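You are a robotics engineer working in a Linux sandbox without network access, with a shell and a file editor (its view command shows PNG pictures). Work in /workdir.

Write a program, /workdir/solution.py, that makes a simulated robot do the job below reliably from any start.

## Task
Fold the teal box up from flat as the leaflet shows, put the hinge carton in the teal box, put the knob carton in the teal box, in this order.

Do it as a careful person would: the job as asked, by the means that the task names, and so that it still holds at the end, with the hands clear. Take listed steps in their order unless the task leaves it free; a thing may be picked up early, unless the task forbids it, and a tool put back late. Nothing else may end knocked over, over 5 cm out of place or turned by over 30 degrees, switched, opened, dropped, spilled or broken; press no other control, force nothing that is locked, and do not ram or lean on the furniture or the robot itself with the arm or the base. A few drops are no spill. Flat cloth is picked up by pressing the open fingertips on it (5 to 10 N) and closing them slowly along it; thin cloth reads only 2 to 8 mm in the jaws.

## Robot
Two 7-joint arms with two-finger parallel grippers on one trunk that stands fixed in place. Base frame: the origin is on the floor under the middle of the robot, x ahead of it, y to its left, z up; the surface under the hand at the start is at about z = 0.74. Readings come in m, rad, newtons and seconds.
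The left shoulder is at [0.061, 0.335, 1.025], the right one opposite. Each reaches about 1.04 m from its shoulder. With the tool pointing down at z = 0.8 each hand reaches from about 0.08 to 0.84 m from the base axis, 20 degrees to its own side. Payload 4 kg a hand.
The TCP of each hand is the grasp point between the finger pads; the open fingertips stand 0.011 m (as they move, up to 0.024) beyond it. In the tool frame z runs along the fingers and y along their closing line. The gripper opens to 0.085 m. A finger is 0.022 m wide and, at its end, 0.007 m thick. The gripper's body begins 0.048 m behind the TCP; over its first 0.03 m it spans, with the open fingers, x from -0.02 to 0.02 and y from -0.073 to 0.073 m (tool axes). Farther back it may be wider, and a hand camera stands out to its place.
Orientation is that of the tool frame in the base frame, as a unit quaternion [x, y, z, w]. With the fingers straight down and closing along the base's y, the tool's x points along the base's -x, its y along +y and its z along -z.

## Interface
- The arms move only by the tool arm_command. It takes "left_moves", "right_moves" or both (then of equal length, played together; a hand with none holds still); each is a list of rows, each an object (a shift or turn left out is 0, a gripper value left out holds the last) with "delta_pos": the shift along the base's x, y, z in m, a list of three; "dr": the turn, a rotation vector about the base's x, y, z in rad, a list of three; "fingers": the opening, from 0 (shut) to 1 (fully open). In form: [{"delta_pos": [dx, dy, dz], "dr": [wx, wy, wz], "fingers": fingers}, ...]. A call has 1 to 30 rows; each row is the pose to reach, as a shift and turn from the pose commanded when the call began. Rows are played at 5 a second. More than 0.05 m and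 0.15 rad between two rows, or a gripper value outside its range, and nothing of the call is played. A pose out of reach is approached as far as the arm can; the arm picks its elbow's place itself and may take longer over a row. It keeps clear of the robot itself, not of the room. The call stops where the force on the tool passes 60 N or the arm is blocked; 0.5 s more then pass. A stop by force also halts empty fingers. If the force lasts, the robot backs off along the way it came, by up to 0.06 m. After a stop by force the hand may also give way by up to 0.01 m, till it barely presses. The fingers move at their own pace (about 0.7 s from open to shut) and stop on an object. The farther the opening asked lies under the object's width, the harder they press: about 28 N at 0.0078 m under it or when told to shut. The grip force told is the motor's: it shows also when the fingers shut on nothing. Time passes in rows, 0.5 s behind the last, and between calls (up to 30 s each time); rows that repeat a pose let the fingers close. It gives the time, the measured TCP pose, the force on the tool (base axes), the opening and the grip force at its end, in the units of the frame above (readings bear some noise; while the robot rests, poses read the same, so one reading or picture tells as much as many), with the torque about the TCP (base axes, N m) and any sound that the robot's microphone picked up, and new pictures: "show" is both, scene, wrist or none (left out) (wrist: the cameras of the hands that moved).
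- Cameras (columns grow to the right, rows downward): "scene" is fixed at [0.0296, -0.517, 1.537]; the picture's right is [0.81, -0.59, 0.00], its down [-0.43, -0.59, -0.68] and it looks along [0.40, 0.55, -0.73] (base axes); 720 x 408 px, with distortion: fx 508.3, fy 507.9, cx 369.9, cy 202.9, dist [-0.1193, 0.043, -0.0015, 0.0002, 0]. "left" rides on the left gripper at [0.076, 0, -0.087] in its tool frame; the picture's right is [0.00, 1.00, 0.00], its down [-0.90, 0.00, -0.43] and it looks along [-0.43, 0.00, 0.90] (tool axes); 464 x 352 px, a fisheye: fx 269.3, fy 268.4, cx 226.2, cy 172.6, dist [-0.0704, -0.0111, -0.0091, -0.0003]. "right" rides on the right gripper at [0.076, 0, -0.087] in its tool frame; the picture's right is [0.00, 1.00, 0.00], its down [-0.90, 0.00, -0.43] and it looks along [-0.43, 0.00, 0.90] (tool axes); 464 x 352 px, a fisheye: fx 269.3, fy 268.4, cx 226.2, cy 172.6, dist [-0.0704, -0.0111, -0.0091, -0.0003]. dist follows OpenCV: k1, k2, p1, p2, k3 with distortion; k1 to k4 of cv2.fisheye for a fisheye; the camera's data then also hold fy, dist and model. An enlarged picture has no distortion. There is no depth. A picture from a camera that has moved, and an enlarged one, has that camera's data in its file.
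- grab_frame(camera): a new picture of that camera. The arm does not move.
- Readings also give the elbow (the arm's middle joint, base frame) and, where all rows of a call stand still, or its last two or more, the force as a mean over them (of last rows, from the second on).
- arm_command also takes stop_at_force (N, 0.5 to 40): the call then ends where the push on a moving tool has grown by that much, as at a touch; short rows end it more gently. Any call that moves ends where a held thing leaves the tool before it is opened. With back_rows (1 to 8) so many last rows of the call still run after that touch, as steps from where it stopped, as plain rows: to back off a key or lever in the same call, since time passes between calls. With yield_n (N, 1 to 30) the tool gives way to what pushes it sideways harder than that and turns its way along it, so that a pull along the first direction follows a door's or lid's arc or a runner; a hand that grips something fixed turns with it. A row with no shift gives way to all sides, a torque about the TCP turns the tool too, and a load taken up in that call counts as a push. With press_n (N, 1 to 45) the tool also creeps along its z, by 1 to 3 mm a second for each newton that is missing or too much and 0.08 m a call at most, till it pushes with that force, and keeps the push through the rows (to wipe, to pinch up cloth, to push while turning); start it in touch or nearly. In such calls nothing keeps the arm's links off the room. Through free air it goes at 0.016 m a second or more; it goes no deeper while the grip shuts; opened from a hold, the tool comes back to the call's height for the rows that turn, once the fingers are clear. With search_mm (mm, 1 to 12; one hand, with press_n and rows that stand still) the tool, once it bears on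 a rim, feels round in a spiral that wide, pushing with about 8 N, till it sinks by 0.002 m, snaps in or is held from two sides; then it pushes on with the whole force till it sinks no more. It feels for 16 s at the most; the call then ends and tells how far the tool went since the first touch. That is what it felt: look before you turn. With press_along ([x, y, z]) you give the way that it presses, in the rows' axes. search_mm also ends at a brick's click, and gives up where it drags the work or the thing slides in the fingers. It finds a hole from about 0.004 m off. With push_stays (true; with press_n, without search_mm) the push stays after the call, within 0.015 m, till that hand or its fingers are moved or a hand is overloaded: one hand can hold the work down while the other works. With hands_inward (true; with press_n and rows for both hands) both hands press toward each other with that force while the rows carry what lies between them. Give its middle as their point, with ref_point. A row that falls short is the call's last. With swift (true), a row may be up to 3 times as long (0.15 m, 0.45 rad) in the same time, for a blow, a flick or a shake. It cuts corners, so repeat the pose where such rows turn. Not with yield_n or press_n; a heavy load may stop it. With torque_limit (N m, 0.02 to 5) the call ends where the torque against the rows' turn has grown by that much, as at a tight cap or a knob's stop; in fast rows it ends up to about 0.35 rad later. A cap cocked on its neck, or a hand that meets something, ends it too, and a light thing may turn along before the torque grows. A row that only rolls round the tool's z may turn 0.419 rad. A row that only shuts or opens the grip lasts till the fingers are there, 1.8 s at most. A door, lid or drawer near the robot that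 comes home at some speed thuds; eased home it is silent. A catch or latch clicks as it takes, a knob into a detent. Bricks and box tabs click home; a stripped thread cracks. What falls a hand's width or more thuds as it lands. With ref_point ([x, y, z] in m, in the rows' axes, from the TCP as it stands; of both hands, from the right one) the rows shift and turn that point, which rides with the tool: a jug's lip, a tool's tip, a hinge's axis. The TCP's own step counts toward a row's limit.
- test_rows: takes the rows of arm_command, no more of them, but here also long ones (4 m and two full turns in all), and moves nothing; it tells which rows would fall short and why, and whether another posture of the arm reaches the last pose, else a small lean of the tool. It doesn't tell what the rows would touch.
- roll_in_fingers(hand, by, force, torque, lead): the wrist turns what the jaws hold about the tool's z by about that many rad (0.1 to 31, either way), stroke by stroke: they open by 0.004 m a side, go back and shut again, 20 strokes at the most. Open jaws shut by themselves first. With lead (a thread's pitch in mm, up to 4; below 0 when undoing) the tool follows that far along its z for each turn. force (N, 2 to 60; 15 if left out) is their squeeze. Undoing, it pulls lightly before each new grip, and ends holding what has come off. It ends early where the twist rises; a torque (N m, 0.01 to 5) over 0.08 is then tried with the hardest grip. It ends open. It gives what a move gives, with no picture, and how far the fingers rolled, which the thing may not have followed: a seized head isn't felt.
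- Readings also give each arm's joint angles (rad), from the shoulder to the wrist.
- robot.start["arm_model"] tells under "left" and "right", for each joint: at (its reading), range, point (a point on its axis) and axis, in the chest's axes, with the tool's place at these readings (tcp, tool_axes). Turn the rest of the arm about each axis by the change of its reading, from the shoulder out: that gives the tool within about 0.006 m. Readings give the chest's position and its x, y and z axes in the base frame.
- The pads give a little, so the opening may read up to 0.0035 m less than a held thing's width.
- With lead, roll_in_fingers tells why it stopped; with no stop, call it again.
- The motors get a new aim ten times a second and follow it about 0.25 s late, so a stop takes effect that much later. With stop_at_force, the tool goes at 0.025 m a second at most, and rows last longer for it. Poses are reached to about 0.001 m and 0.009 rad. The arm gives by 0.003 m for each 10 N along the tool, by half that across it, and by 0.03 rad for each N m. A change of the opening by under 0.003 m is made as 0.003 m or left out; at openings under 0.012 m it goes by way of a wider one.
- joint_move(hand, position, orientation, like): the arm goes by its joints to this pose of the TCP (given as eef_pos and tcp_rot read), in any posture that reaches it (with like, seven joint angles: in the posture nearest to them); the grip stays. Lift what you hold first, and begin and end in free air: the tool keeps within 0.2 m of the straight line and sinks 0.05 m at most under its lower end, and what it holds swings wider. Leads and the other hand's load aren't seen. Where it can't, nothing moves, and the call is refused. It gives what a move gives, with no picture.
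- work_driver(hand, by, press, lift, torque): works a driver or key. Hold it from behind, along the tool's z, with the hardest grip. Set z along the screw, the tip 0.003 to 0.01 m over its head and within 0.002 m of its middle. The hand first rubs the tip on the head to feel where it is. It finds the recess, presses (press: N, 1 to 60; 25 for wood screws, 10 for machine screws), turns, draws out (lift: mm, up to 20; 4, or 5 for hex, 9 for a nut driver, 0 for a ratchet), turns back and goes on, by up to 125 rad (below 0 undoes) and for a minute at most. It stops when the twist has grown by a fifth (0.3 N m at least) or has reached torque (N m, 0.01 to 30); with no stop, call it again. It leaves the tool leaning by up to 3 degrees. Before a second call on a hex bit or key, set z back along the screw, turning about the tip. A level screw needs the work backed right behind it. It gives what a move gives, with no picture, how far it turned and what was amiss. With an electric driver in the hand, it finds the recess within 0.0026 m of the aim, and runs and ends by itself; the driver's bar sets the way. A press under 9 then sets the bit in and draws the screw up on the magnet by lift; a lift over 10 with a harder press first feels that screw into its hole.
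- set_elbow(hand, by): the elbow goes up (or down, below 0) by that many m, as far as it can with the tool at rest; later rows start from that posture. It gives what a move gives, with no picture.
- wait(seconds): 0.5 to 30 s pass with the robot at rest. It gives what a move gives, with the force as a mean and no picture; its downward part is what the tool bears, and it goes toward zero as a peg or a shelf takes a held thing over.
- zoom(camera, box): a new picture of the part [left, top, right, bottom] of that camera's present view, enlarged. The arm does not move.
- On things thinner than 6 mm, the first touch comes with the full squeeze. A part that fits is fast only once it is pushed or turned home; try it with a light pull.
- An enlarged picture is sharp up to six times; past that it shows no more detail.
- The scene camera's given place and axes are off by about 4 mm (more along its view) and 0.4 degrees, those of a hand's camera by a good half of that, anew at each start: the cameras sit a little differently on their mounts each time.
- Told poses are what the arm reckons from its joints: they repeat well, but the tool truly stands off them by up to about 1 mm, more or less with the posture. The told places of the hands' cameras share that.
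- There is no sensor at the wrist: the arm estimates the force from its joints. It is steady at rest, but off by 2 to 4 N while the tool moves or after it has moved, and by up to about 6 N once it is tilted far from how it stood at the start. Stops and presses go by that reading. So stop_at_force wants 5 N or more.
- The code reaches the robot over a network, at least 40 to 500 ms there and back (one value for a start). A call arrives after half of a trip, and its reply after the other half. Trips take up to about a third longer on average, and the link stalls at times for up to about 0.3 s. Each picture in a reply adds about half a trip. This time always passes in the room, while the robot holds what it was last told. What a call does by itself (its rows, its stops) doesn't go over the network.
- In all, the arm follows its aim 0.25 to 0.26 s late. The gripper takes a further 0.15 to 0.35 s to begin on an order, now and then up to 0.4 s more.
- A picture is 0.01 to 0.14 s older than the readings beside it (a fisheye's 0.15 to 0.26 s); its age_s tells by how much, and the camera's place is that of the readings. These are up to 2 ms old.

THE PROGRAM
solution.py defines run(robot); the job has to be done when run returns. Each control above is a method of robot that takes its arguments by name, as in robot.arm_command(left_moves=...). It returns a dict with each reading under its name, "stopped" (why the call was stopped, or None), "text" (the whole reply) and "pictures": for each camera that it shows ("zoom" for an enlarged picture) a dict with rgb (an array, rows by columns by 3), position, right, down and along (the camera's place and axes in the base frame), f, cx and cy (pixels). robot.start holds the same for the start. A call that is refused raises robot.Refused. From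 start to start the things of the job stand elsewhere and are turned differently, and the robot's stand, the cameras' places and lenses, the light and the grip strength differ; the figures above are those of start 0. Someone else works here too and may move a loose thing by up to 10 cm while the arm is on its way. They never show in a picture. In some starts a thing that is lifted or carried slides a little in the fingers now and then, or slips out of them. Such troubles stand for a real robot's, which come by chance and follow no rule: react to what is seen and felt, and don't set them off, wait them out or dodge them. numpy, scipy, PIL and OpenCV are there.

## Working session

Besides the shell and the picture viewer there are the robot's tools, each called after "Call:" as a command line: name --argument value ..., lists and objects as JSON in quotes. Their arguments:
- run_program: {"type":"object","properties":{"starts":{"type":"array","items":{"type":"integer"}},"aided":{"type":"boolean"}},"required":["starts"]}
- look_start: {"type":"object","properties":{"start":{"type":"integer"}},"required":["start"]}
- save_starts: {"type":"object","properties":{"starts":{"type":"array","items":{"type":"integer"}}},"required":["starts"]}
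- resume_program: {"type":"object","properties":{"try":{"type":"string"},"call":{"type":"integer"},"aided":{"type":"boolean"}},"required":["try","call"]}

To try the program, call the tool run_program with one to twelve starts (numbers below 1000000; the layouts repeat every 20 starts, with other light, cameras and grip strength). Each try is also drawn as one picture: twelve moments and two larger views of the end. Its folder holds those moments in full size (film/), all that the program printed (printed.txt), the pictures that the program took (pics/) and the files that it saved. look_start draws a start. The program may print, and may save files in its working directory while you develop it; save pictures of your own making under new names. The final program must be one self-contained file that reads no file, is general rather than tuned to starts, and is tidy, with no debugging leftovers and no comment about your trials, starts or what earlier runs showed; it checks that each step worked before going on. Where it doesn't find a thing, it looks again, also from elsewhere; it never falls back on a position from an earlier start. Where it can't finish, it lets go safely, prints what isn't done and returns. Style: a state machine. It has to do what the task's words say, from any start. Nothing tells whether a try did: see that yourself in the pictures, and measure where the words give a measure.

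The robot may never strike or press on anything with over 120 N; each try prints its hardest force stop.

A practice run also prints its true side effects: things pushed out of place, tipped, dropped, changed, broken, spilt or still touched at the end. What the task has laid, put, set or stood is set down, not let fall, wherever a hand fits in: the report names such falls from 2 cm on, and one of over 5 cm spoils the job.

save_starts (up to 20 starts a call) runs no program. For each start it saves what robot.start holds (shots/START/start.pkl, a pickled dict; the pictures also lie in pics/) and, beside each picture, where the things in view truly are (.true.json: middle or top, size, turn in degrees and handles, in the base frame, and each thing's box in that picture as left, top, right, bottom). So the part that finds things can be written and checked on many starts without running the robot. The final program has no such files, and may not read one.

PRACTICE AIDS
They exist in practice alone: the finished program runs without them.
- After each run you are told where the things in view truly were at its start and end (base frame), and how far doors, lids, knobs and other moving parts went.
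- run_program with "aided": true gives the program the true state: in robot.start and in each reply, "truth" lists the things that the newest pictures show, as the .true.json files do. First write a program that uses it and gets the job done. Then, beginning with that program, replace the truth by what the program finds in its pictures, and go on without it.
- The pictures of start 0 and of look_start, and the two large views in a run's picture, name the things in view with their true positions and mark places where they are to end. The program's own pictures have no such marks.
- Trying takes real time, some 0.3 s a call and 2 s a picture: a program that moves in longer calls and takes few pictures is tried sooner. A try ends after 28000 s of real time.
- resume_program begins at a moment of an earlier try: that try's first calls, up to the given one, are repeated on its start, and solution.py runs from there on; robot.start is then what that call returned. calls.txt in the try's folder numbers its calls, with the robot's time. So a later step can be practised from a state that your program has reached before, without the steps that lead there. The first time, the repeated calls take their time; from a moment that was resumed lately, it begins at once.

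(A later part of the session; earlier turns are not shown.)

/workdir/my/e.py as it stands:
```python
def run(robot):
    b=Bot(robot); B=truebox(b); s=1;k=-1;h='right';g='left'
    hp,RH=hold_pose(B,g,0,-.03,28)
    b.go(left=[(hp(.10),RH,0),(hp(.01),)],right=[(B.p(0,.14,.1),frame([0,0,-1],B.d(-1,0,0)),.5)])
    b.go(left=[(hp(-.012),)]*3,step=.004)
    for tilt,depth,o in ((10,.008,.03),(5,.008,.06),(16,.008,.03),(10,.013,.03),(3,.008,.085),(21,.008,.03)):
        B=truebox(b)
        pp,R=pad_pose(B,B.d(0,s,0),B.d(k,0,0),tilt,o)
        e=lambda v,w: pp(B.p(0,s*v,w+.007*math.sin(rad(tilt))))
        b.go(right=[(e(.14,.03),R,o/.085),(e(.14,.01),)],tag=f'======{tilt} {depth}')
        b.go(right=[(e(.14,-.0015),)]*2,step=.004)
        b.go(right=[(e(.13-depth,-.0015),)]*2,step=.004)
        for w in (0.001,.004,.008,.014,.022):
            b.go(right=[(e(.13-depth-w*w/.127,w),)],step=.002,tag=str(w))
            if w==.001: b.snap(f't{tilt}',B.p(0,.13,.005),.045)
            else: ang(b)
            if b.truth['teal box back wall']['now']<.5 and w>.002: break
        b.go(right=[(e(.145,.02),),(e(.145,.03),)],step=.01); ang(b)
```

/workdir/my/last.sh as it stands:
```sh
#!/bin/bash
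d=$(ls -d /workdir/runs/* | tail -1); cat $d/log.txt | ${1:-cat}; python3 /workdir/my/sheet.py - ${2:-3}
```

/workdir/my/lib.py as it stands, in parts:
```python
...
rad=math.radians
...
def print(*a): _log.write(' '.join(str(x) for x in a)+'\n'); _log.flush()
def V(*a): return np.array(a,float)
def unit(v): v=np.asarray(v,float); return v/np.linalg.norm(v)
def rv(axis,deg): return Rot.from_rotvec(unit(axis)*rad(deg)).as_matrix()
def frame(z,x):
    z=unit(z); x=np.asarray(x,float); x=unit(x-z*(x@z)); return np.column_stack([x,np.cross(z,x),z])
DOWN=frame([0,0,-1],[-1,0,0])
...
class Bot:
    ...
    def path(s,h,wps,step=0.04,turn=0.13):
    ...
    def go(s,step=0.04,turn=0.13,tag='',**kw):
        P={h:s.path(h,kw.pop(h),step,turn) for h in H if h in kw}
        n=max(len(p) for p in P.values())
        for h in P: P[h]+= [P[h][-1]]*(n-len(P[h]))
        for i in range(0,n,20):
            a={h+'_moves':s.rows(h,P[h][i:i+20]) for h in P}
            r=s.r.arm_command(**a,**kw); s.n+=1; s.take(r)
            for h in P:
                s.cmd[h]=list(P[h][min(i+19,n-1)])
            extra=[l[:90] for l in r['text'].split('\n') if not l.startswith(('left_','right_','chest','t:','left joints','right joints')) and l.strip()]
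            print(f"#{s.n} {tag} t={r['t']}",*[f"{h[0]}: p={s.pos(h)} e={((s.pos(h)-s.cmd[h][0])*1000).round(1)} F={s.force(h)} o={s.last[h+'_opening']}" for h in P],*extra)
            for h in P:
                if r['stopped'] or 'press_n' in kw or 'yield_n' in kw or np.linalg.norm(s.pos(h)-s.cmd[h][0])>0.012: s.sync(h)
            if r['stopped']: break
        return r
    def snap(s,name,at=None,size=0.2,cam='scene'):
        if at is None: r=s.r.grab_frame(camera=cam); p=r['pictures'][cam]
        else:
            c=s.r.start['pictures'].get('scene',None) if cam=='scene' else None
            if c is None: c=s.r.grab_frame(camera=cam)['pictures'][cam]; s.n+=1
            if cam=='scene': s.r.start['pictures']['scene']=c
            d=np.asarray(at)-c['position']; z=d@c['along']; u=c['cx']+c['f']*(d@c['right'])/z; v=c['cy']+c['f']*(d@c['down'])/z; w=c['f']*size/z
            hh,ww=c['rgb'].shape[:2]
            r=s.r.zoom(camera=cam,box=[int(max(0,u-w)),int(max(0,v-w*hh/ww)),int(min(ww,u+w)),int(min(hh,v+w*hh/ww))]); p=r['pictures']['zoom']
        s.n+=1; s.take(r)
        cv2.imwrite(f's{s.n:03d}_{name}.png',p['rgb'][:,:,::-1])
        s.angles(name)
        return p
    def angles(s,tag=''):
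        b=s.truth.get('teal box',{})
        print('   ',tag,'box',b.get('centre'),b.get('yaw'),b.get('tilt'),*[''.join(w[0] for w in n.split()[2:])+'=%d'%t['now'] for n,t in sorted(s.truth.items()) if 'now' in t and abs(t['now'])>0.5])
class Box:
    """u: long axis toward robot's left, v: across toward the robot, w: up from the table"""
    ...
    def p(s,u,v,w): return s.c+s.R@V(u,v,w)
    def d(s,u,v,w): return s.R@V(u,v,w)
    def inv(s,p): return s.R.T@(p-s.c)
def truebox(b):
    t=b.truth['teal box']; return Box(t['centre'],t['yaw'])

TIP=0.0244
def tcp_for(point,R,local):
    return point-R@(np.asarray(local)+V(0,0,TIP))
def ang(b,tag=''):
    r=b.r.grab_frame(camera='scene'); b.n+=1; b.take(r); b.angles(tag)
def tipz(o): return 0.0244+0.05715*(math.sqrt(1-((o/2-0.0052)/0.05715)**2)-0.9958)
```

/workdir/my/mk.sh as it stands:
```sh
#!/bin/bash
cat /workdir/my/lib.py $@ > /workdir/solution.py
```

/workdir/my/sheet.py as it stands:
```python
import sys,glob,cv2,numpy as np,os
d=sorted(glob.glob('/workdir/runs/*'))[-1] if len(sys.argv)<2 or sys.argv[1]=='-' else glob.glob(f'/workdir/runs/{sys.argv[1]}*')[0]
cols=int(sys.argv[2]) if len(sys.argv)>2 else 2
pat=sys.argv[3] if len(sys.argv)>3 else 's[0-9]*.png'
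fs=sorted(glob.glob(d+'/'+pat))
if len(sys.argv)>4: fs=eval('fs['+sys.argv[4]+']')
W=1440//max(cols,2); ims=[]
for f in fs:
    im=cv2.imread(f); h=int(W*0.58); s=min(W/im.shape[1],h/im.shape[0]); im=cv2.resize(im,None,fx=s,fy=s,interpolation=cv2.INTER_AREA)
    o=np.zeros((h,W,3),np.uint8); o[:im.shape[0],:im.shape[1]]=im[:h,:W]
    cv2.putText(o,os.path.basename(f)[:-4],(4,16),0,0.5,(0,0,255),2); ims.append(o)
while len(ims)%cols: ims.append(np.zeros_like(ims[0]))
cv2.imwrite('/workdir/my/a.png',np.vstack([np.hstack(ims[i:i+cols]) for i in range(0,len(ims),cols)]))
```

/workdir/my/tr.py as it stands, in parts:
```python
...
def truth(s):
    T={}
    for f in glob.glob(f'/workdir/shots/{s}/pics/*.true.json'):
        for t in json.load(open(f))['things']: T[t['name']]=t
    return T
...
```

Call:
run_program --starts '[15]' --aided true

```text
start 15: the program ran to its end; ended at 57 s after 56 calls; force stops 0; side effects: kit box is still touched; picture: runs/010_start15/film.png
truly, at the start (base frame, m): teal box middle [0.444, 0.089, 0.741], turned -99.0 degrees; hinge carton middle [0.509, 0.471, 0.754], turned -24.0 degrees; teal box inside top [0.448, 0.089, 0.743], turned -99.0 degrees; knob carton middle [0.337, -0.321, 0.754], turned -7.0 degrees; teal box left inner wall middle [0.475, 0.296, 0.741], turned to 0.0 degrees (shut 90.0, open 0.0); teal box left wall top middle [0.47, 0.262, 0.741], turned to 0.0 degrees (shut 90.0, open 0.0); teal box right wall top middle [0.418, -0.083, 0.741], turned to 0.0 degrees (shut 90.0, open 0.0); teal box right outer wall middle [0.423, -0.049, 0.741], turned to 0.0 degrees (shut 90.0, open 0.0); teal box right inner wall middle [0.413, -0.117, 0.741], turned to 0.0 degrees (shut 90.0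, open 0.0); teal box left outer wall middle [0.465, 0.228, 0.741], turned to 0.0 degrees (shut 90.0, open 0.0); teal box right back ear middle [0.519, -0.058, 0.741], turned to 0.0 degrees (shut 90.0, open 0.0); teal box left back ear middle [0.56, 0.208, 0.741], turned to 0.0 degrees (shut 90.0, open 0.0); teal box left front ear middle [0.368, 0.237, 0.741], turned to 0.0 degrees (shut 90.0, open 0.0); teal box right front ear middle [0.328, -0.029, 0.741], turned to 0.0 degrees (shut 90.0, open 0.0); teal box back wall middle [0.541, 0.075, 0.741], turned to 0.0 degrees (shut 90.0, open 0.0); leaflet middle [0.73, 0.145, 0.873], turned -95.0 degrees
truly, at the end (base frame, m): teal box middle [0.45, 0.088, 0.741], turned -98.0 degrees; hinge carton middle [0.509, 0.471, 0.754], turned -24.0 degrees; teal box inside top [0.454, 0.087, 0.743], turned -98.0 degrees; knob carton middle [0.337, -0.321, 0.754], turned -7.0 degrees; teal box front wall middle [0.353, 0.102, 0.742], turned to 0.6 degrees (shut 90.0, open 0.0); teal box back wall middle [0.547, 0.073, 0.742], turned to 0.0 degrees (shut 90.0, open 0.0); teal box left outer wall middle [0.471, 0.226, 0.742], turned to 0.1 degrees (shut 90.0, open 0.0); teal box left back ear middle [0.566, 0.207, 0.742], turned to 0.0 degrees (shut 90.0, open 0.0); teal box right outer wall middle [0.43, -0.051, 0.742], turned to 0.0 degrees (shut 90.0, open 0.0); teal box right front ear middle [0.335, -0.032, 0.742], turned to 0.0 degrees (shut 90.0, open 0.0); teal box left front ear middle [0.374, 0.235, 0.742], turned to 0.0 degrees (shut 90.0, open 0.0); teal box right back ear middle [0.526, -0.06, 0.742], turned to 0.0 degrees (shut 90.0, open 0.0); teal box left wall top middle [0.476, 0.261, 0.742], turned to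 0.0 degrees (shut 90.0, open 0.0); teal box right wall top middle [0.425, -0.085, 0.742], turned to -0.0 degrees (shut 90.0, open 0.0); teal box left inner wall middle [0.481, 0.295, 0.742], turned to -0.0 degrees (shut 90.0, open 0.0); teal box right inner wall middle [0.42, -0.119, 0.742], turned to -0.0 degrees (shut 90.0, open 0.0)
truly, parts that move: teal box left inner wall turns from 90 (shut) to 0 (open) degrees: 0 at the start, 0 to 0 on the way, -0 at the end; teal box left wall top turns from 90 (shut) to 0 (open) degrees: 0 at the start, 0 to 0 on the way, 0 at the end; teal box right wall top turns from 90 (shut) to 0 (open) degrees: 0 at the start, 0 to 0 on the way, -0 at the end; teal box right outer wall turns from 90 (shut) to 0 (open) degrees: 0 at the start, 0 to 0 on the way, 0 at the end; teal box right inner wall turns from 90 (shut) to 0 (open) degrees: 0 at the start, 0 to 0 on the way, -0 at the end; teal box left outer wall turns from 90 (shut) to 0 (open) degrees: 0 at the start, 0 to 0.1 on the way, 0.1 at the end; teal box right back ear turns from 90 (shut) to 0 (open) degrees: 0 at the start, 0 to 0 on the way, 0 at the end; teal box left back ear turns from 90 (shut) to 0 (open) degrees: 0 at the start, 0 to 0 on the way, 0 at the end
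```

```bash
cd /workdir; my/last.sh | sed 's/p=\[[^]]*\] //g; s/t=[0-9.]* r://' | tr '\n' ' ' | sed 's/#/\n/g; s/  */ /g' | cut -c1-150
```

```text
1 t=2.9 l: e=[-0.4 -0.3 -0.1] F=[-2.3 -0.3 1.6] o=0.0 r: e=[ 0.1 0.9 -0.8] F=[0.4 0. 0.5] o=0.0422 
2 t=5.1 l: e=[ 0.4 -0.1 12. ] F=[-6.8 4.1 27. ] o=0.0 
3 ======10 0.008 e=[-0.4 0.8 0. ] F=[ 1.5 -0.9 -0.2] o=0.03 
4 e=[-0.5 0.2 1.3] F=[ 0. -0.2 3.2] o=0.0303 
5 e=[-5.8 1.3 1.3] F=[-7.8 -1.3 3.9] o=0.0311 
6 0.001 e=[-4.5 0.9 -0.9] F=[-5.1 1.5 -1.3] o=0.0307 t10 box [0.445, 0.089, 0.741] -99.0 0 
8 0.004 e=[-4.7 1.1 -1.8] F=[-4.6 1. -2.6] o=0.0307 box [0.445, 0.089, 0.741] -99.0 0 fw=2 
10 e=[-0.7 0. 0.2] F=[ 0.5 0.5 -2.9] o=0.03 box [0.445, 0.089, 0.741] -99.0 0 fw=0 
12 ======5 0.008 e=[-0.3 -0.3 -1. ] F=[ 0.4 0.9 -2. ] o=0.0599 
13 e=[0. 0.2 1.8] F=[-0.1 -0.8 2.6] o=0.0603 
14 e=[-5.2 1.8 1.3] F=[-7.8 1.3 4.1] o=0.0611 
15 0.001 e=[-4.9 1.5 -1. ] F=[-6.8 3.1 -0.2] o=0.0607 t5 box [0.446, 0.089, 0.741] -99.0 0 fw=0 
17 0.004 e=[-4.9 1.3 -1.1] F=[-6.7 3.2 -1.6] o=0.0607 box [0.446, 0.089, 0.741] -99.0 0 fw=3 
19 e=[-0.1 0.3 0.3] F=[ 1.3 -0.6 -0.6] o=0.0599 box [0.446, 0.089, 0.741] -99.0 0 fw=0 
21 ======16 0.008 e=[-0.2 0.1 0.2] F=[ 0.5 -0.2 -0.6] o=0.0303 
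22 e=[-0.4 0.5 1.2] F=[ 0.9 -0.4 2.4] o=0.03 
23 e=[-5.4 1.3 1. ] F=[-7.3 0.7 2.5] o=0.0311 
24 0.001 e=[-5.3 1.2 -1.5] F=[-7. 1.5 -0.9] o=0.0311 t16 box [0.446, 0.089, 0.741] -99.0 0 fw=0 
26 0.004 e=[-5.2 1.1 -1.9] F=[-5.9 1.5 -2.2] o=0.0311 box [0.447, 0.089, 0.741] -98.0 0 fw=3 
28 e=[-0.1 0.4 -0.1] F=[ 0.4 0.1 -2.1] o=0.0303 box [0.447, 0.088, 0.741] -98.0 0 fw=0 
30 ======10 0.013 e=[ 0.1 0.2 -0.1] F=[ 1.5 -0.1 -1.1] o=0.0303 
31 e=[-0.2 -0.4 1.2] F=[-0.3 -0.3 2.3] o=0.0303 
32 e=[-8.1 2.3 1.2] F=[-12.6 1.4 3. ] o=0.0314 
33 0.001 e=[-8. 2.3 -1.3] F=[-11.7 2.6 -0.5] o=0.0314 t10 box [0.449, 0.088, 0.741] -98.0 0 
35 0.004 e=[-7.3 1.7 -2.1] F=[-10.4 1.6 -2.6] o=0.0314 box [0.45, 0.088, 0.741] -98.0 0 fw=2 
37 e=[0. 0.6 0.1] F=[-0.2 0.2 -2.4] o=0.0303 box [0.45, 0.088, 0.741] -98.0 0 fw=0 
39 ======3 0.008 e=[ 0. -0.1 -0.6] F=[0.3 0.4 0.7] o=0.0847 
40 e=[-0.5 0.1 1.6] F=[ 0. -1.5 5.3] o=0.0851 
41 e=[-6.1 1.8 1.2] F=[-10.3 0. 5.5] o=0.0855 
42 0.001 e=[-6. 1.7 -1.1] F=[-9.9 1.2 1.1] o=0.0855 t3 box [0.45, 0.088, 0.741] -98.0 0 fw=0 
44 0.004 e=[-6. 1.7 -1.8] F=[-9.4 1.6 -0.6] o=0.0851 box [0.45, 0.088, 0.741] -98.0 0 fw=2 
46 e=[-0. 0.4 0.1] F=[ 0.8 -0.5 -0.9] o=0.0847 box [0.45, 0.088, 0.741] -98.0 0 
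48 ======21 0.008 e=[-0.1 -0.6 -0.2] F=[ 0.3 1.2 -1.4] o=0.03 
49 e=[0.5 0.1 1.1] F=[0.1 1.3 1.6] o=0.0296 
50 e=[-5.1 1. 1.2] F=[-8.1 1.2 2. ] o=0.0307 
51 0.001 e=[-5.1 1. -1.3] F=[-6.7 2.3 -1.7] o=0.0307 t21 box [0.45, 0.088, 0.741] -98.0 0 
53 0.004 e=[-5.1 0.8 -1.6] F=[-7. 1.6 -3.5] o=0.0307 box [0.45, 0.088, 0.741] -98.0 0 fw=3 
55 e=[-0.4 -0.4 -0.2] F=[-0.2 1.4 -3.4] o=0.03 box [0.45, 0.088, 0.741] -98.0 0 fw=0 
```

View /workdir/my/a.png

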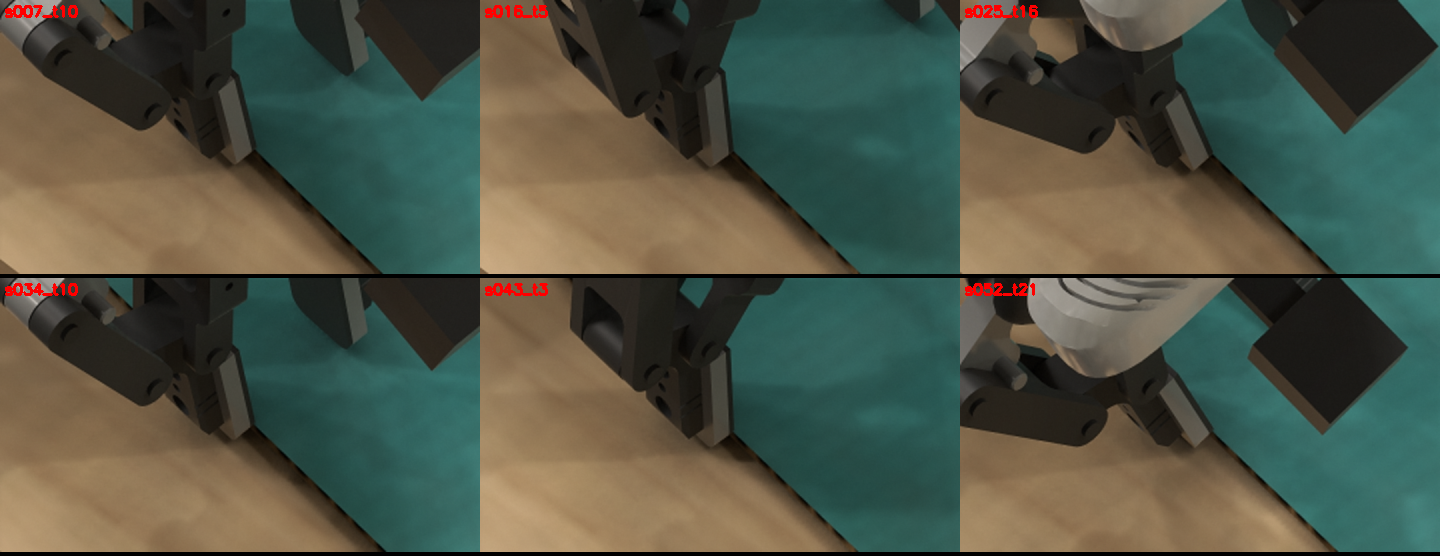

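```bash
cd /workdir; sed -i "s/b.truth\['teal box back wall'\]\['now'\]<.5/b.truth['teal box front wall']['now']<1.2/; s/if w==.001: b.snap.*/if w==.001: continue/; s/(0.001,.004,.008,.014,.022)/(.004,.008,.014,.022)/" my/e.py; my/mk.sh my/steps.py my/e.py
cat > my/short.sh <<'E'
#!/bin/bash
/workdir/my/last.sh cat ${1:-3} | sed 's/p=\[[^]]*\] //g; s/t=[0-9.]* //' | tr '\n' ' ' | sed 's/#/\n/g; s/  */ /g' | cut -c1-${2:-230}
E
chmod +x my/short.sh
```

```text
(no output)
```

Call:
run_program --starts '[15]' --aided true

```text
start 15: the program ran to its end; ended at 76 s after 78 calls; force stops 0; side effects: kit box is still touched; picture: runs/011_start15/film.png
truly, at the start (base frame, m): teal box middle [0.444, 0.089, 0.741], turned -99.0 degrees; hinge carton middle [0.509, 0.471, 0.754], turned -24.0 degrees; teal box inside top [0.448, 0.089, 0.743], turned -99.0 degrees; knob carton middle [0.337, -0.321, 0.754], turned -7.0 degrees; teal box left inner wall middle [0.475, 0.296, 0.741], turned to 0.0 degrees (shut 90.0, open 0.0); teal box left wall top middle [0.47, 0.262, 0.741], turned to 0.0 degrees (shut 90.0, open 0.0); teal box right wall top middle [0.418, -0.083, 0.741], turned to 0.0 degrees (shut 90.0, open 0.0); teal box right outer wall middle [0.423, -0.049, 0.741], turned to 0.0 degrees (shut 90.0, open 0.0); teal box right inner wall middle [0.413, -0.117, 0.741], turned to 0.0 degrees (shut 90.0, open 0.0); teal box left outer wall middle [0.465, 0.228, 0.741], turned to 0.0 degrees (shut 90.0, open 0.0); teal box right back ear middle [0.519, -0.058, 0.741], turned to 0.0 degrees (shut 90.0, open 0.0); teal box left back ear middle [0.56, 0.208, 0.741], turned to 0.0 degrees (shut 90.0, open 0.0); teal box left front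 ear middle [0.368, 0.237, 0.741], turned to 0.0 degrees (shut 90.0, open 0.0); teal box right front ear middle [0.328, -0.029, 0.741], turned to 0.0 degrees (shut 90.0, open 0.0); teal box back wall middle [0.541, 0.075, 0.741], turned to 0.0 degrees (shut 90.0, open 0.0); leaflet middle [0.73, 0.145, 0.873], turned -95.0 degrees
truly, at the end (base frame, m): teal box middle [0.45, 0.087, 0.741], turned -98.0 degrees; hinge carton middle [0.509, 0.471, 0.754], turned -24.0 degrees; teal box inside top [0.454, 0.086, 0.743], turned -98.0 degrees; knob carton middle [0.337, -0.321, 0.754], turned -7.0 degrees; teal box front wall middle [0.353, 0.1, 0.745], turned to 5.4 degrees (shut 90.0, open 0.0); teal box back wall middle [0.548, 0.073, 0.742], turned to 0.0 degrees (shut 90.0, open 0.0); teal box left outer wall middle [0.47, 0.225, 0.742], turned to 0.0 degrees (shut 90.0, open 0.0); teal box left back ear middle [0.565, 0.207, 0.742], turned to 0.0 degrees (shut 90.0, open 0.0); teal box right outer wall middle [0.431, -0.052, 0.742], turned to 0.0 degrees (shut 90.0, open 0.0); teal box left front ear middle [0.373, 0.234, 0.744], turned to 0.0 degrees (shut 90.0, open 0.0); teal box right front ear middle [0.336, -0.033, 0.744], turned to 0.0 degrees (shut 90.0, open 0.0); teal box right back ear middle [0.527, -0.06, 0.742], turned to 0.0 degrees (shut 90.0, open 0.0); teal box left wall top middle [0.474, 0.26, 0.742], turned to -0.0 degrees (shut 90.0, open 0.0); teal box right wall top middle [0.426, -0.086, 0.742], turned to -0.0 degrees (shut 90.0, open 0.0); teal box left inner wall middle [0.479, 0.294, 0.742], turned to -0.0 degrees (shut 90.0, open 0.0); teal box right inner wall middle [0.421, -0.12, 0.742], turned to -0.0 degrees (shut 90.0, open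 0.0)
truly, parts that move: teal box left inner wall turns from 90 (shut) to 0 (open) degrees: 0 at the start, 0 to 0 on the way, -0 at the end; teal box left wall top turns from 90 (shut) to 0 (open) degrees: 0 at the start, 0 to 0 on the way, -0 at the end; teal box right wall top turns from 90 (shut) to 0 (open) degrees: 0 at the start, 0 to 0 on the way, -0 at the end; teal box right outer wall turns from 90 (shut) to 0 (open) degrees: 0 at the start, 0 to 0 on the way, 0 at the end; teal box right inner wall turns from 90 (shut) to 0 (open) degrees: 0 at the start, 0 to 0 on the way, -0 at the end; teal box left outer wall turns from 90 (shut) to 0 (open) degrees: 0 at the start, 0 to 0 on the way, 0 at the end; teal box right back ear turns from 90 (shut) to 0 (open) degrees: 0 at the start, 0 to 0 on the way, 0 at the end; teal box left back ear turns from 90 (shut) to 0 (open) degrees: 0 at the start, 0 to 0 on the way, 0 at the end
```

```bash
cd /workdir; my/short.sh 2>/dev/null | grep -E "===|box"
```

```text
3 ======10 0.008 r: e=[-0.3 -0.2 -0.3] F=[ 1.8 -0.5 0.1] o=0.03 
6 0.004 r: e=[-4.2 0.6 -1.8] F=[-4.7 0.4 -2.2] o=0.0307 box [0.446, 0.089, 0.741] -99.0 0 fw=2 
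8 0.008 r: e=[-3.9 0.3 -2.1] F=[-4.5 1.2 -2.9] o=0.0307 box [0.446, 0.089, 0.741] -98.0 0 fw=5 
10 0.014 r: e=[-0.1 -0.3 -0.5] F=[ 0.5 0.2 -1.7] o=0.03 box [0.446, 0.088, 0.741] -98.0 0 
12 r: e=[-0.1 -0.1 0.2] F=[ 0.2 0.5 -3.4] o=0.03 box [0.446, 0.088, 0.741] -98.0 0 
14 ======5 0.008 r: e=[-0.3 0.1 0.2] F=[-0.7 -1.9 -0.1] o=0.0603 
17 0.004 r: e=[-5.2 1.1 -1.1] F=[-6.5 1.5 -2.5] o=0.0611 box [0.447, 0.088, 0.741] -98.0 0 fw=2 
19 0.008 r: e=[-5.4 1.1 -1.9] F=[-6.9 1.3 -3.3] o=0.0611 box [0.447, 0.088, 0.741] -98.0 0 fw=5 
21 0.014 r: e=[-5.4 1.1 -2.6] F=[-7.8 0.3 -3.2] o=0.0611 box [0.447, 0.088, 0.741] -98.0 0 fw=10 
23 0.022 r: e=[-0.2 -0.4 -0.1] F=[-0.2 -0.1 -1.3] o=0.0603 box [0.447, 0.088, 0.741] -98.0 0 
25 r: e=[-0.4 -0.6 0.5] F=[-0.2 -0.7 -2. ] o=0.0603 box [0.447, 0.088, 0.741] -98.0 0 
27 ======16 0.008 r: e=[-0.6 -0.4 0.4] F=[ 0.1 0.5 -0.3] o=0.0303 
30 0.004 r: e=[-5.1 0.7 -1.8] F=[-6.2 1.6 -3.3] o=0.0311 box [0.447, 0.088, 0.741] -98.0 0 fw=2 
32 0.008 r: e=[-5.2 0.4 -2. ] F=[-6.3 2.1 -4.9] o=0.0311 box [0.447, 0.088, 0.741] -98.0 0 fw=6 
34 0.014 r: e=[-5.1 0.8 -2.8] F=[-7.6 0.9 -5.4] o=0.0311 box [0.447, 0.088, 0.741] -98.0 0 fw=10 
36 0.022 r: e=[-0.3 0.1 -0.3] F=[ 0.9 0.1 -1.9] o=0.0303 box [0.447, 0.088, 0.741] -98.0 0 
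38 r: e=[-0.3 -0.3 0.3] F=[ 0. 0.5 -2.6] o=0.0303 box [0.447, 0.088, 0.741] -98.0 0 
40 ======10 0.013 r: e=[-0.6 -0.3 -0.6] F=[ 0. 0.7 -0.4] o=0.03 
43 0.004 r: e=[-7.1 1.7 -1.4] F=[-9.8 2.8 -0.8] o=0.0311 box [0.45, 0.087, 0.741] -98.0 0 fw=2 
45 0.008 r: e=[-7.2 1.4 -2. ] F=[-9.8 3.9 -2.8] o=0.0314 box [0.45, 0.087, 0.741] -98.0 0 fw=5 
47 0.014 r: e=[-7.4 1.1 -3. ] F=[-8.9 2.4 -3.4] o=0.0314 box [0.45, 0.087, 0.741] -98.0 0 fw=10 
49 0.022 r: e=[-7.2 1.2 -2.6] F=[-9.6 1.6 -4.3] o=0.0314 box [0.45, 0.087, 0.741] -98.0 0 fw=18 
51 r: e=[-0.7 -0.2 0.4] F=[-0.5 0. -2.6] o=0.0303 box [0.45, 0.087, 0.741] -98.0 0 fw=2 
53 ======3 0.008 r: e=[-0.4 -0.4 -0.1] F=[0.5 0.2 0.2] o=0.0851 
56 0.004 r: e=[-6.3 1.8 -1.1] F=[-7.5 1.9 -1.3] o=0.0851 box [0.45, 0.087, 0.741] -98.0 0 fw=4 
58 0.008 r: e=[-6.3 1.7 -1.4] F=[-7.3 1.8 -2.1] o=0.0851 box [0.45, 0.087, 0.741] -98.0 0 fw=8 
60 0.014 r: e=[-6.4 2. -2.6] F=[-8.3 1.4 -2.5] o=0.0851 box [0.45, 0.087, 0.741] -98.0 0 fw=12 
62 0.022 r: e=[-6.5 1.6 -2.5] F=[-7.7 0.8 -3.4] o=0.0851 box [0.45, 0.087, 0.741] -98.0 0 fw=20 
64 r: e=[-0.8 -0.2 0.6] F=[ 0. -0.8 -1.5] o=0.0851 box [0.45, 0.087, 0.741] -98.0 0 fw=3 
66 ======21 0.008 r: e=[-0.8 0.1 -0.2] F=[ 1.1 -0.1 -2.2] o=0.0296 
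69 0.004 r: e=[-4.8 0.8 -1.2] F=[-7.5 3. -2.3] o=0.0303 box [0.45, 0.087, 0.741] -98.0 0 fw=6 
71 0.008 r: e=[-4.7 0.7 -1.6] F=[-7. 3. -3.2] o=0.0303 box [0.45, 0.087, 0.741] -98.0 0 fw=10 
73 0.014 r: e=[-4.8 0.6 -2.6] F=[-5.9 3.4 -4.5] o=0.0303 box [0.45, 0.087, 0.741] -98.0 0 fw=15 
75 0.022 r: e=[-4.6 0.7 -2.9] F=[-6.3 4.5 -5.3] o=0.0303 box [0.45, 0.087, 0.741] -98.0 0 fw=22 
77 r: e=[-1. -0.2 -0.4] F=[ 1.1 2.1 -2.7] o=0.0296 box [0.45, 0.087, 0.741] -98.0 0 fw=5 
```

```bash
cd /workdir
python3 - <<'E'
s=open('my/lib.py').read()
s=s.replace("            if r['stopped']: break\n","            if r['stopped']: break\n            if 'out of reach' in r['text']: print(r['text'].split('chest axes')[1]); raise RuntimeError('reach')\n")
s=s.replace("""*[''.join(w[0] for w in n.split()[2:])+'=%d'%t['now'] for n,t in sorted(s.truth.items()) if 'now' in t and abs(t['now'])>0.5])""",
"""*[k+'=%.0f'%a for k,a in sorted(s.now().items()) if abs(a)>0.5])
    def now(s):
        flip=math.sin(rad(s.truth['teal box']['yaw']))<0
        m={'back':'NF'[flip],'front':'FN'[flip],'right':'LR'[flip],'left':'RL'[flip]}
        return {''.join(m.get(w,w[0]) for w in n.split()[2:]):t['now'] for n,t in s.truth.items() if 'now' in t}""")
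s=s.replace("""def truebox(b):
    t=b.truth['teal box']; return Box(t['centre'],t['yaw'])""","""def truebox(b):
    t=b.truth['teal box']; return Box(t['centre'],t['yaw'])""")
open('my/lib.py','w').write(s)
E
cat > my/steps.py <<'E'
def other(h): return 'left' if h=='right' else 'right'
SIDE={'left':1,'right':-1}
def hold_pose(B,h,u,v,lean):
    k=SIDE[h]; t=rad(lean)
    R=frame(B.d(-k*math.sin(t),0,-math.cos(t)),B.d(0,1,0))
    loc=V(0,np.sign(R[:,1]@B.d(k,0,0))*.006,0)
    return (lambda w: tcp_for(B.p(u,v,w),R,loc)),R
def pad_pose(B,out,x,tilt,o):
    t=rad(tilt); R=frame(-out*math.sin(t)+V(0,0,-math.cos(t)),x)
    loc=V(0,np.sign(R[:,1]@out)*o/2,tipz(o)-TIP-.0007)
    return (lambda p: tcp_for(p,R,loc)),R
def long_wall(b,s,overs):
    B=truebox(b); h='left' if B.R[0,0]>0 else 'right'; k=SIDE[h]; g=other(h); o=.03
    hp,RH=hold_pose(B,g,-k*.01,-s*.03,25)
    pp,R=pad_pose(B,B.d(0,s,0),B.d(-k,0,0),10,o)
    e=lambda v,w: pp(B.p(k*.005,s*v,w))
    b.go(**{g:[(hp(.12),RH,0)],h:[(e(.14,.14),R,o/.085)]},tag='approach')
    b.go(**{g:[(hp(.01),)],h:[(e(.14,.01),)]})
    b.go(**{g:[(hp(-.015),)]*3,h:[(e(.14,-.0005),)]*3},step=.005)
    b.go(**{h:[(e(.115,-.0005),)]*2},step=.005)
    def arc(a):
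        r=np.interp(a,[0,25,60],[.0485,.0485,.050]); t=rad(a)
        return e(.0665+r*math.cos(t),.001+r*math.sin(t))
    b.go(**{h:[(arc(a),) for a in np.arange(4,32.1,4)]}); ang(b,'30')
    b.go(**{h:[(arc(a),) for a in np.arange(36,64.1,4)]}); b.snap('bite',B.p(0,0,.08),.25)
    b.go(**{h:[(e(.105,.065),),(e(.14,.08),)]},step=.015); ang(b,'rel')
    t=rad(15); R=frame(B.d(-k*math.sin(t),0,-math.cos(t)),B.d(0,1,0))
    e=lambda v,w: tcp_for(B.p(k*.015,s*v,w),R,(-s*.011,0,0))
    b.go(**{h:[(e(.145,.08),R,0),(e(.145,.02),)]})
    def arc2(a):
        t=rad(a); 
        if a<=90: return e(.0665+.0635*math.cos(t)+.0015*math.sin(t)-np.interp(a,[35,50,90],[0,.004,.004]),.0635*math.sin(t)-.017)
        return e(.0665+.0465*math.cos(t)-.0025*math.sin(t),.0465*math.sin(t))
    a0=30
    for a1 in overs:
        b.go(**{h:[(arc2(a),) for a in np.arange(a0+5,a1+.1,5)]}); b.snap(f'a{a1}',B.p(0,0,.08),.25)
        a0=a1-40
        b.go(**{h:[(arc2(a),) for a in np.arange(a1-10,a0-.1,-10)]}); ang(b,'rel')
    b.go(**{g:[(hp(.12),)],h:[(b.cmd[h][0]+V(0,0,.08),)]}); ang(b,'free')
E
cat > my/e.py <<'E'
def run(robot):
    b=Bot(robot)
    long_wall(b,1,(90,110,120))
    long_wall(b,-1,(100,115))
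    b.snap('end',truebox(b).p(0,0,.03),.3)
E
my/mk.sh my/steps.py my/e.py
```

```text
(no output)
```

Call:
run_program --starts '[15]' --aided true

```text
start 15: the program ran to its end; ended at 64 s after 47 calls; force stops 4, the hardest at 72 N; side effects: none; picture: runs/012_start15/film.png
truly, at the start (base frame, m): teal box middle [0.444, 0.089, 0.741], turned -99.0 degrees; hinge carton middle [0.509, 0.471, 0.754], turned -24.0 degrees; teal box inside top [0.448, 0.089, 0.743], turned -99.0 degrees; knob carton middle [0.337, -0.321, 0.754], turned -7.0 degrees; teal box left inner wall middle [0.475, 0.296, 0.741], turned to 0.0 degrees (shut 90.0, open 0.0); teal box left wall top middle [0.47, 0.262, 0.741], turned to 0.0 degrees (shut 90.0, open 0.0); teal box right wall top middle [0.418, -0.083, 0.741], turned to 0.0 degrees (shut 90.0, open 0.0); teal box right outer wall middle [0.423, -0.049, 0.741], turned to 0.0 degrees (shut 90.0, open 0.0); teal box right inner wall middle [0.413, -0.117, 0.741], turned to 0.0 degrees (shut 90.0, open 0.0); teal box left outer wall middle [0.465, 0.228, 0.741], turned to 0.0 degrees (shut 90.0, open 0.0); teal box right back ear middle [0.519, -0.058, 0.741], turned to 0.0 degrees (shut 90.0, open 0.0); teal box left back ear middle [0.56, 0.208, 0.741], turned to 0.0 degrees (shut 90.0, open 0.0); teal box left front ear middle [0.368, 0.237, 0.741], turned to 0.0 degrees (shut 90.0, open 0.0); teal box right front ear middle [0.328, -0.029, 0.741], turned to 0.0 degrees (shut 90.0, open 0.0); teal box back wall middle [0.541, 0.075, 0.741], turned to 0.0 degrees (shut 90.0, open 0.0); leaflet middle [0.73, 0.145, 0.873], turned -95.0 degrees
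truly, at the end (base frame, m): teal box middle [0.476, 0.082, 0.742], turned -100.0 degrees; hinge carton middle [0.509, 0.471, 0.754], turned -24.0 degrees; teal box inside top [0.48, 0.081, 0.743], turned -100.0 degrees; knob carton middle [0.337, -0.321, 0.754], turned -7.0 degrees; teal box back wall middle [0.573, 0.065, 0.741], turned to -0.0 degrees (shut 90.0, open 0.0); teal box right back ear middle [0.548, -0.068, 0.742], turned to 0.1 degrees (shut 90.0, open 0.0); teal box left back ear middle [0.596, 0.197, 0.742], turned to 0.0 degrees (shut 90.0, open 0.0); teal box left outer wall middle [0.501, 0.22, 0.742], turned to 0.0 degrees (shut 90.0, open 0.0); teal box right outer wall middle [0.451, -0.056, 0.742], turned to 0.0 degrees (shut 90.0, open 0.0); leaflet middle [0.73, 0.145, 0.873], turned -95.0 degrees; teal box front wall middle [0.38, 0.1, 0.742], turned to 0.1 degrees (shut 90.0, open 0.0); teal box left wall top middle [0.508, 0.254, 0.742], turned to -0.0 degrees (shut 90.0, open 0.0); teal box right wall top middle [0.445, -0.09, 0.742], turned to -0.0 degrees (shut 90.0, open 0.0); teal box left front ear middle [0.405, 0.232, 0.742], turned to 0.0 degrees (shut 90.0, open 0.0); teal box left inner wall middle [0.514, 0.288, 0.742], turned to 0.0 degrees (shut 90.0, open 0.0); teal box right front ear middle [0.357, -0.033, 0.742], turned to 0.0 degrees (shut 90.0, open 0.0)
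truly, parts that move: teal box left inner wall turns from 90 (shut) to 0 (open) degrees: 0 at the start, 0 to 0 on the way, 0 at the end; teal box left wall top turns from 90 (shut) to 0 (open) degrees: 0 at the start, 0 to 0 on the way, -0 at the end; teal box right wall top turns from 90 (shut) to 0 (open) degrees: 0 at the start, 0 to 0 on the way, -0 at the end; teal box right outer wall turns from 90 (shut) to 0 (open) degrees: 0 at the start, 0 to 0 on the way, 0 at the end; teal box right inner wall turns from 90 (shut) to 0 (open) degrees: 0 at the start, 0 to 0 on the way, -0 at the end; teal box left outer wall turns from 90 (shut) to 0 (open) degrees: 0 at the start, 0 to 0 on the way, 0 at the end; teal box right back ear turns from 90 (shut) to 0 (open) degrees: 0 at the start, 0 to 0.1 on the way, 0.1 at the end; teal box left back ear turns from 90 (shut) to 0 (open) degrees: 0 at the start, 0 to 0 on the way, 0 at the end
```

```bash
cd /workdir; my/short.sh
```

```text
1 approach l: e=[-0. 0.1 -0.3] F=[1. 1.7 1. ] o=0.03 r: e=[ 0.3 -0.2 0.1] F=[-0.4 -0.1 -1.9] o=0.0 
2 l: e=[0.4 0.3 0.2] F=[2.4 0.1 2.4] o=0.03 r: e=[-0.7 0.2 -0.5] F=[ 0.5 0.4 -2.3] o=0.0 
3 l: e=[-0.1 -0.2 1.3] F=[2.7 1.4 4.9] o=0.0303 r: e=[ 0.8 0.4 15.2] F=[-6. -7.1 24.2] o=0.0 
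4 l: e=[-8.4 1.8 1.5] F=[-9.8 2.4 11.9] o=0.0318 
5 l: e=[-0.7 -0.1 0.1] F=[0. 0.5 0.2] o=0.03 30 box [0.453, 0.091, 0.741] -99.0 0 
7 l: e=[-0.3 -0.6 0. ] F=[2.6 2.5 0.7] o=0.03 bite box [0.453, 0.091, 0.741] -99.0 0 
9 l: e=[-0.3 -0.2 0.6] F=[ 1.7 2.2 -0.1] o=0.03 rel box [0.453, 0.091, 0.741] -99.0 0 
11 l: e=[-0.5 -0.3 -0.4] F=[ 0.6 -0.8 1.6] o=0.0 
12 l: e=[-0.4 -0.8 0.6] F=[0.7 2.4 1.4] o=0.0 a90 box [0.453, 0.091, 0.741] -99.0 0 
14 l: e=[-0.4 -0.3 0.1] F=[0. 0.9 1.8] o=0.0 rel box [0.453, 0.091, 0.741] -99.0 0 
16 l: e=[-0.2 -0.3 0.2] F=[-0.3 1. 0.9] o=0.0 a110 box [0.453, 0.091, 0.741] -99.0 0 
18 l: e=[-0.1 0. 0.1] F=[ 2.2 -0.1 0.1] o=0.0 rel box [0.453, 0.091, 0.741] -99.0 0 
20 l: e=[-0.6 -0.3 -0.3] F=[-1. 0.8 2.1] o=0.0 a120 box [0.453, 0.091, 0.741] -99.0 0 
22 l: e=[-0.2 -0.4 -0. ] F=[-1. 0.5 0.4] o=0.0 rel box [0.453, 0.091, 0.741] -99.0 0 
24 l: e=[-0.2 -0.1 0.3] F=[-0.4 2.1 0.2] o=0.0 r: e=[ -0.8 -0.3 -15. ] F=[ 0.1 1. -1.5] o=0.0 free box [0.45, 0.09, 0.741] -99.0 0 
26 approach l: e=[-157.7 24.1 -7.9] F=[2.8 1.1 0.6] o=0.03 r: e=[ 43.5 -16.1 1.4] F=[ 0. -0.2 -1.2] o=0.0 stops so far: 1, the hardest at 72 N stopped in row 7 (left hand): the force on the tool passed its limit at 72 N (the readi
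27 l: e=[-127.1 24.2 59. ] F=[2.3 4.8 1.2] o=0.03 r: e=[ 60.8 -19.3 46.3] F=[-0.5 0.4 -2.5] o=0.0 stops so far: 2, the hardest at 72 N stopped in row 4 (right hand): the force on the tool passed its limit at 67 N (the reading 
28 l: e=[-59.2 18.7 5.2] F=[2.5 1. 0.6] o=0.03 r: e=[ 79.1 -16.1 26.9] F=[ 0.6 0.2 -1.8] o=0.0 stops so far: 3, the hardest at 72 N stopped in row 17 (left hand): the force on the tool passed its limit at 62 N (the reading 
29 l: e=[-38.1 0.3 16.8] F=[-0.1 2.2 5.3] o=0.03 stops so far: 4, the hardest at 72 N stopped in row 17 (left hand): the force on the tool passed its limit at 66 N (the reading 
30 l: e=[-13. -2.8 -6.6] F=[-17.2 0.8 -1.5] o=0.0296 stops so far: 4, the hardest at 72 N 30 box [0.476, 0.082, 0.742] -100.0 0 
32 l: e=[ 3.9 -1.2 -1.4] F=[-11.9 -4.4 -6.6] o=0.03 stops so far: 4, the hardest at 72 N bite box [0.476, 0.082, 0.742] -100.0 0 
34 l: e=[-12.5 0.1 -12.7] F=[-39.1 4.3 -15.9] o=0.0289 stops so far: 4, the hardest at 72 N rel box [0.476, 0.082, 0.742] -100.0 0 
36 l: e=[-12.6 -12.3 63.6] F=[ 0.6 0.7 -1.1] o=0.0 stops so far: 5, the hardest at 72 N stopped in row 4 (right hand): the arm was blocked (hand on the other arm); the commanded 
37 l: e=[-0.7 -1. 0. ] F=[ 0.4 -0.1 0.7] o=0.0 stops so far: 5, the hardest at 72 N a100 box [0.476, 0.082, 0.742] -100.0 0 
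39 l: e=[-0.9 -1.3 -0.8] F=[1.2 0.7 0.4] o=0.0 stops so far: 5, the hardest at 72 N rel box [0.476, 0.082, 0.742] -100.0 0 
41 l: e=[-0.7 -0.7 -0.6] F=[ 2.2 -0.5 0.3] o=0.0 stops so far: 5, the hardest at 72 N a115 box [0.476, 0.082, 0.742] -100.0 0 
43 l: e=[-0.6 -0.8 -0.5] F=[0.7 0.9 0.3] o=0.0 stops so far: 5, the hardest at 72 N rel box [0.476, 0.082, 0.742] -100.0 0 
45 l: e=[-9.4 -2.3 8.3] F=[-22.6 10.2 17.8] o=0.0 r: e=[119.8 -28.9 5.9] F=[ 23.1 -8.1 -21.7] o=0.0 stops so far: 5, the hardest at 72 N free box [0.476, 0.082, 0.742] -100.0 0 end box [0.476, 0.082, 0.742] -100.0 0 
```

View /workdir/my/a.png

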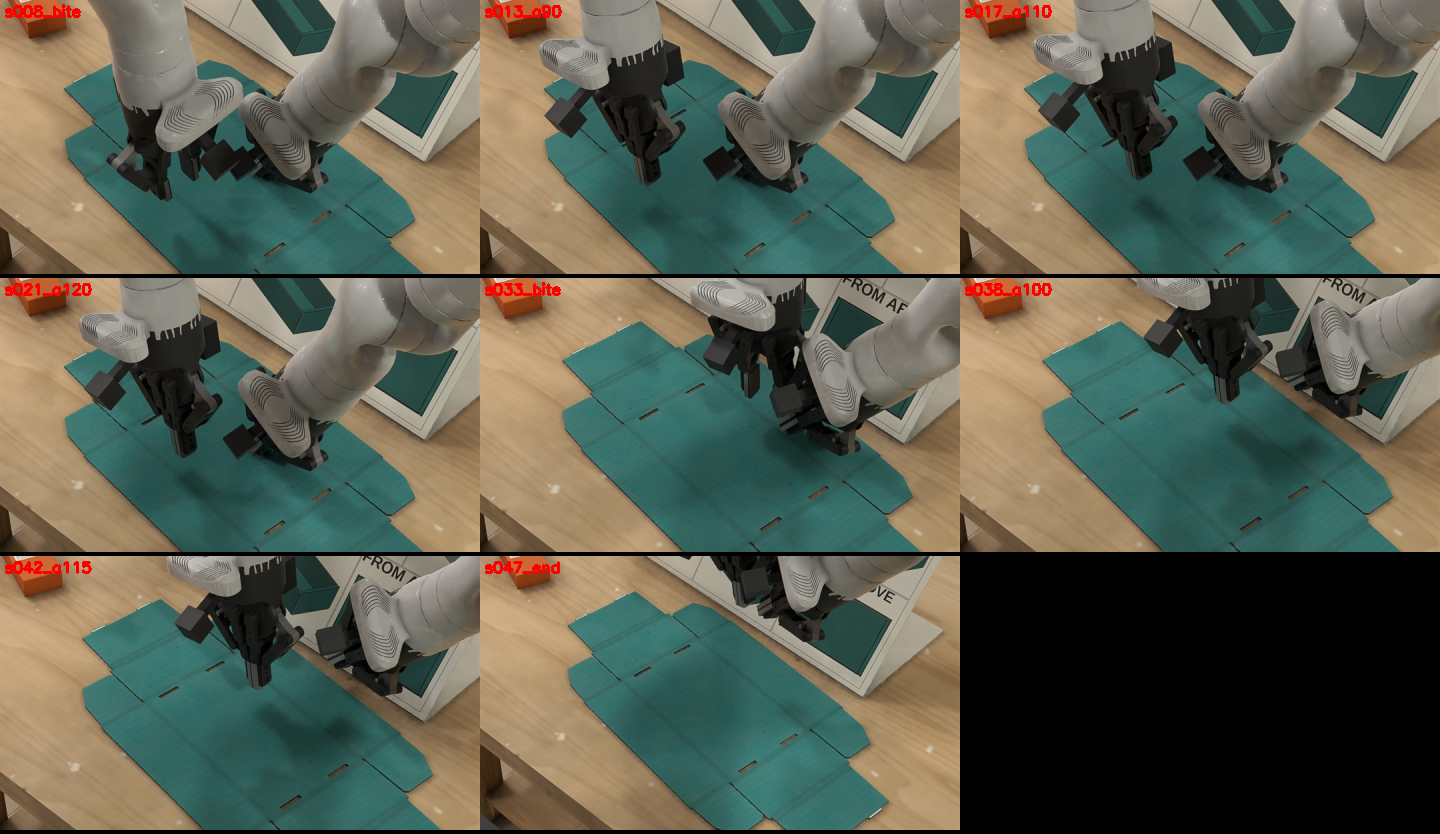

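```bash
cd /workdir
python3 - <<'E'
s=open('my/lib.py').read()
s=s.replace("        s.angles(name)\n","        pickle.dump((p,{k:v for k,v in s.last.items() if k not in ('pictures','text')},s.truth),open(f's{s.n:03d}_{name}.pkl','wb'))\n        s.angles(name)\n")
s=s.replace("            if r['stopped']: break\n","            if r['stopped'] and 'stop_at_force' not in kw: raise RuntimeError(r['stopped'])\n            if r['stopped']: break\n")
open('my/lib.py','w').write(s)
E
cat > my/e.py <<'E'
def run(robot):
    b=Bot(robot)
    c=robot.start['pictures']['scene']; P=V(.42,-.2,.95); d=unit(P-c['position'])
    b.go(left=[(V(.45,.45,1.0),)],right=[(P,None,0)])
    az=math.degrees(math.atan2(d[1],d[0]))
    for name,yaw,f in (('side',az-90,0),('front',az-180,0),('front',az-180,1),('back',az,.35)):
        R0=rv([0,0,1],yaw)@DOWN
        R=rv(np.cross([0,0,1],d),28)@R0
        b.go(right=[(P,R,f)]+[(None,)]*3)
        b.snap(name,P-R[:,2]*.1,.28)
E
my/mk.sh my/e.py
cat > my/hand.py <<'E'
import numpy as np,math
def hand_boxes(o):
    tip=0.0244+0.05715*(math.sqrt(1-((o/2-0.0052)/0.05715)**2)-0.9958); h=o/2
    B=[]
    for s in (1,-1):
        B+=[(-.011,.011,s*h,s*(h+.0075),tip-.038,tip),(-.011,.011,s*h,s*(h+.016),tip-.045,tip-.008),
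            (-.014,.014,s*h,s*(h+.030),tip-.056,tip-.038),(-.014,.014,s*h,s*(.055+h*.45),tip-.068,tip-.05)]
    B+=[(-.02,.02,-.066-h*.17,.066+h*.17,-.078,-.045),(-.038,.038,-.045,.045,-.14,-.068),(-.046,.046,-.046,.046,-.33,-.13),
        (.03,.115,-.017,.017,-.125,-.078),(.04,.088,-.046,.046,-.175,-.135),(-.068,-.03,-.02,.02,-.135,-.095)]
    return B
E
cat > my/ov.py <<'E'
import sys,glob,pickle,cv2,numpy as np,itertools
sys.path.insert(0,'/workdir/my'); from hand import *
from scipy.spatial.transform import Rotation as Rot
d=sorted(glob.glob('/workdir/runs/*'))[-1]; ims=[]
for f in sorted(glob.glob(d+'/s*.pkl')):
    p,r,_=pickle.load(open(f,'rb')); im=p['rgb'][:,:,::-1].copy()
    R=Rot.from_quat(r['right_tcp_rot']).as_matrix(); P=np.array(r['right_eef_pos'])
    for b in hand_boxes(r['right_opening']):
        c=np.array(list(itertools.product(b[0:2],b[2:4],b[4:6])))@R.T+P-p['position']; z=c@p['along']
        uv=np.c_[p['cx']+p['f']*(c@p['right'])/z,p['cy']+p['f']*(c@p['down'])/z]
        cv2.polylines(im,[cv2.convexHull(uv.round().astype(np.int32))],True,(0,255,0),1)
    o=np.zeros((411,720,3),np.uint8); o[:im.shape[0],:im.shape[1]]=im[:411,:720]; ims.append(o)
cv2.imwrite('/workdir/my/a.png',np.vstack([np.hstack(ims[i:i+2]) for i in range(0,len(ims),2)]))
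E
```

```text
(no output)
```

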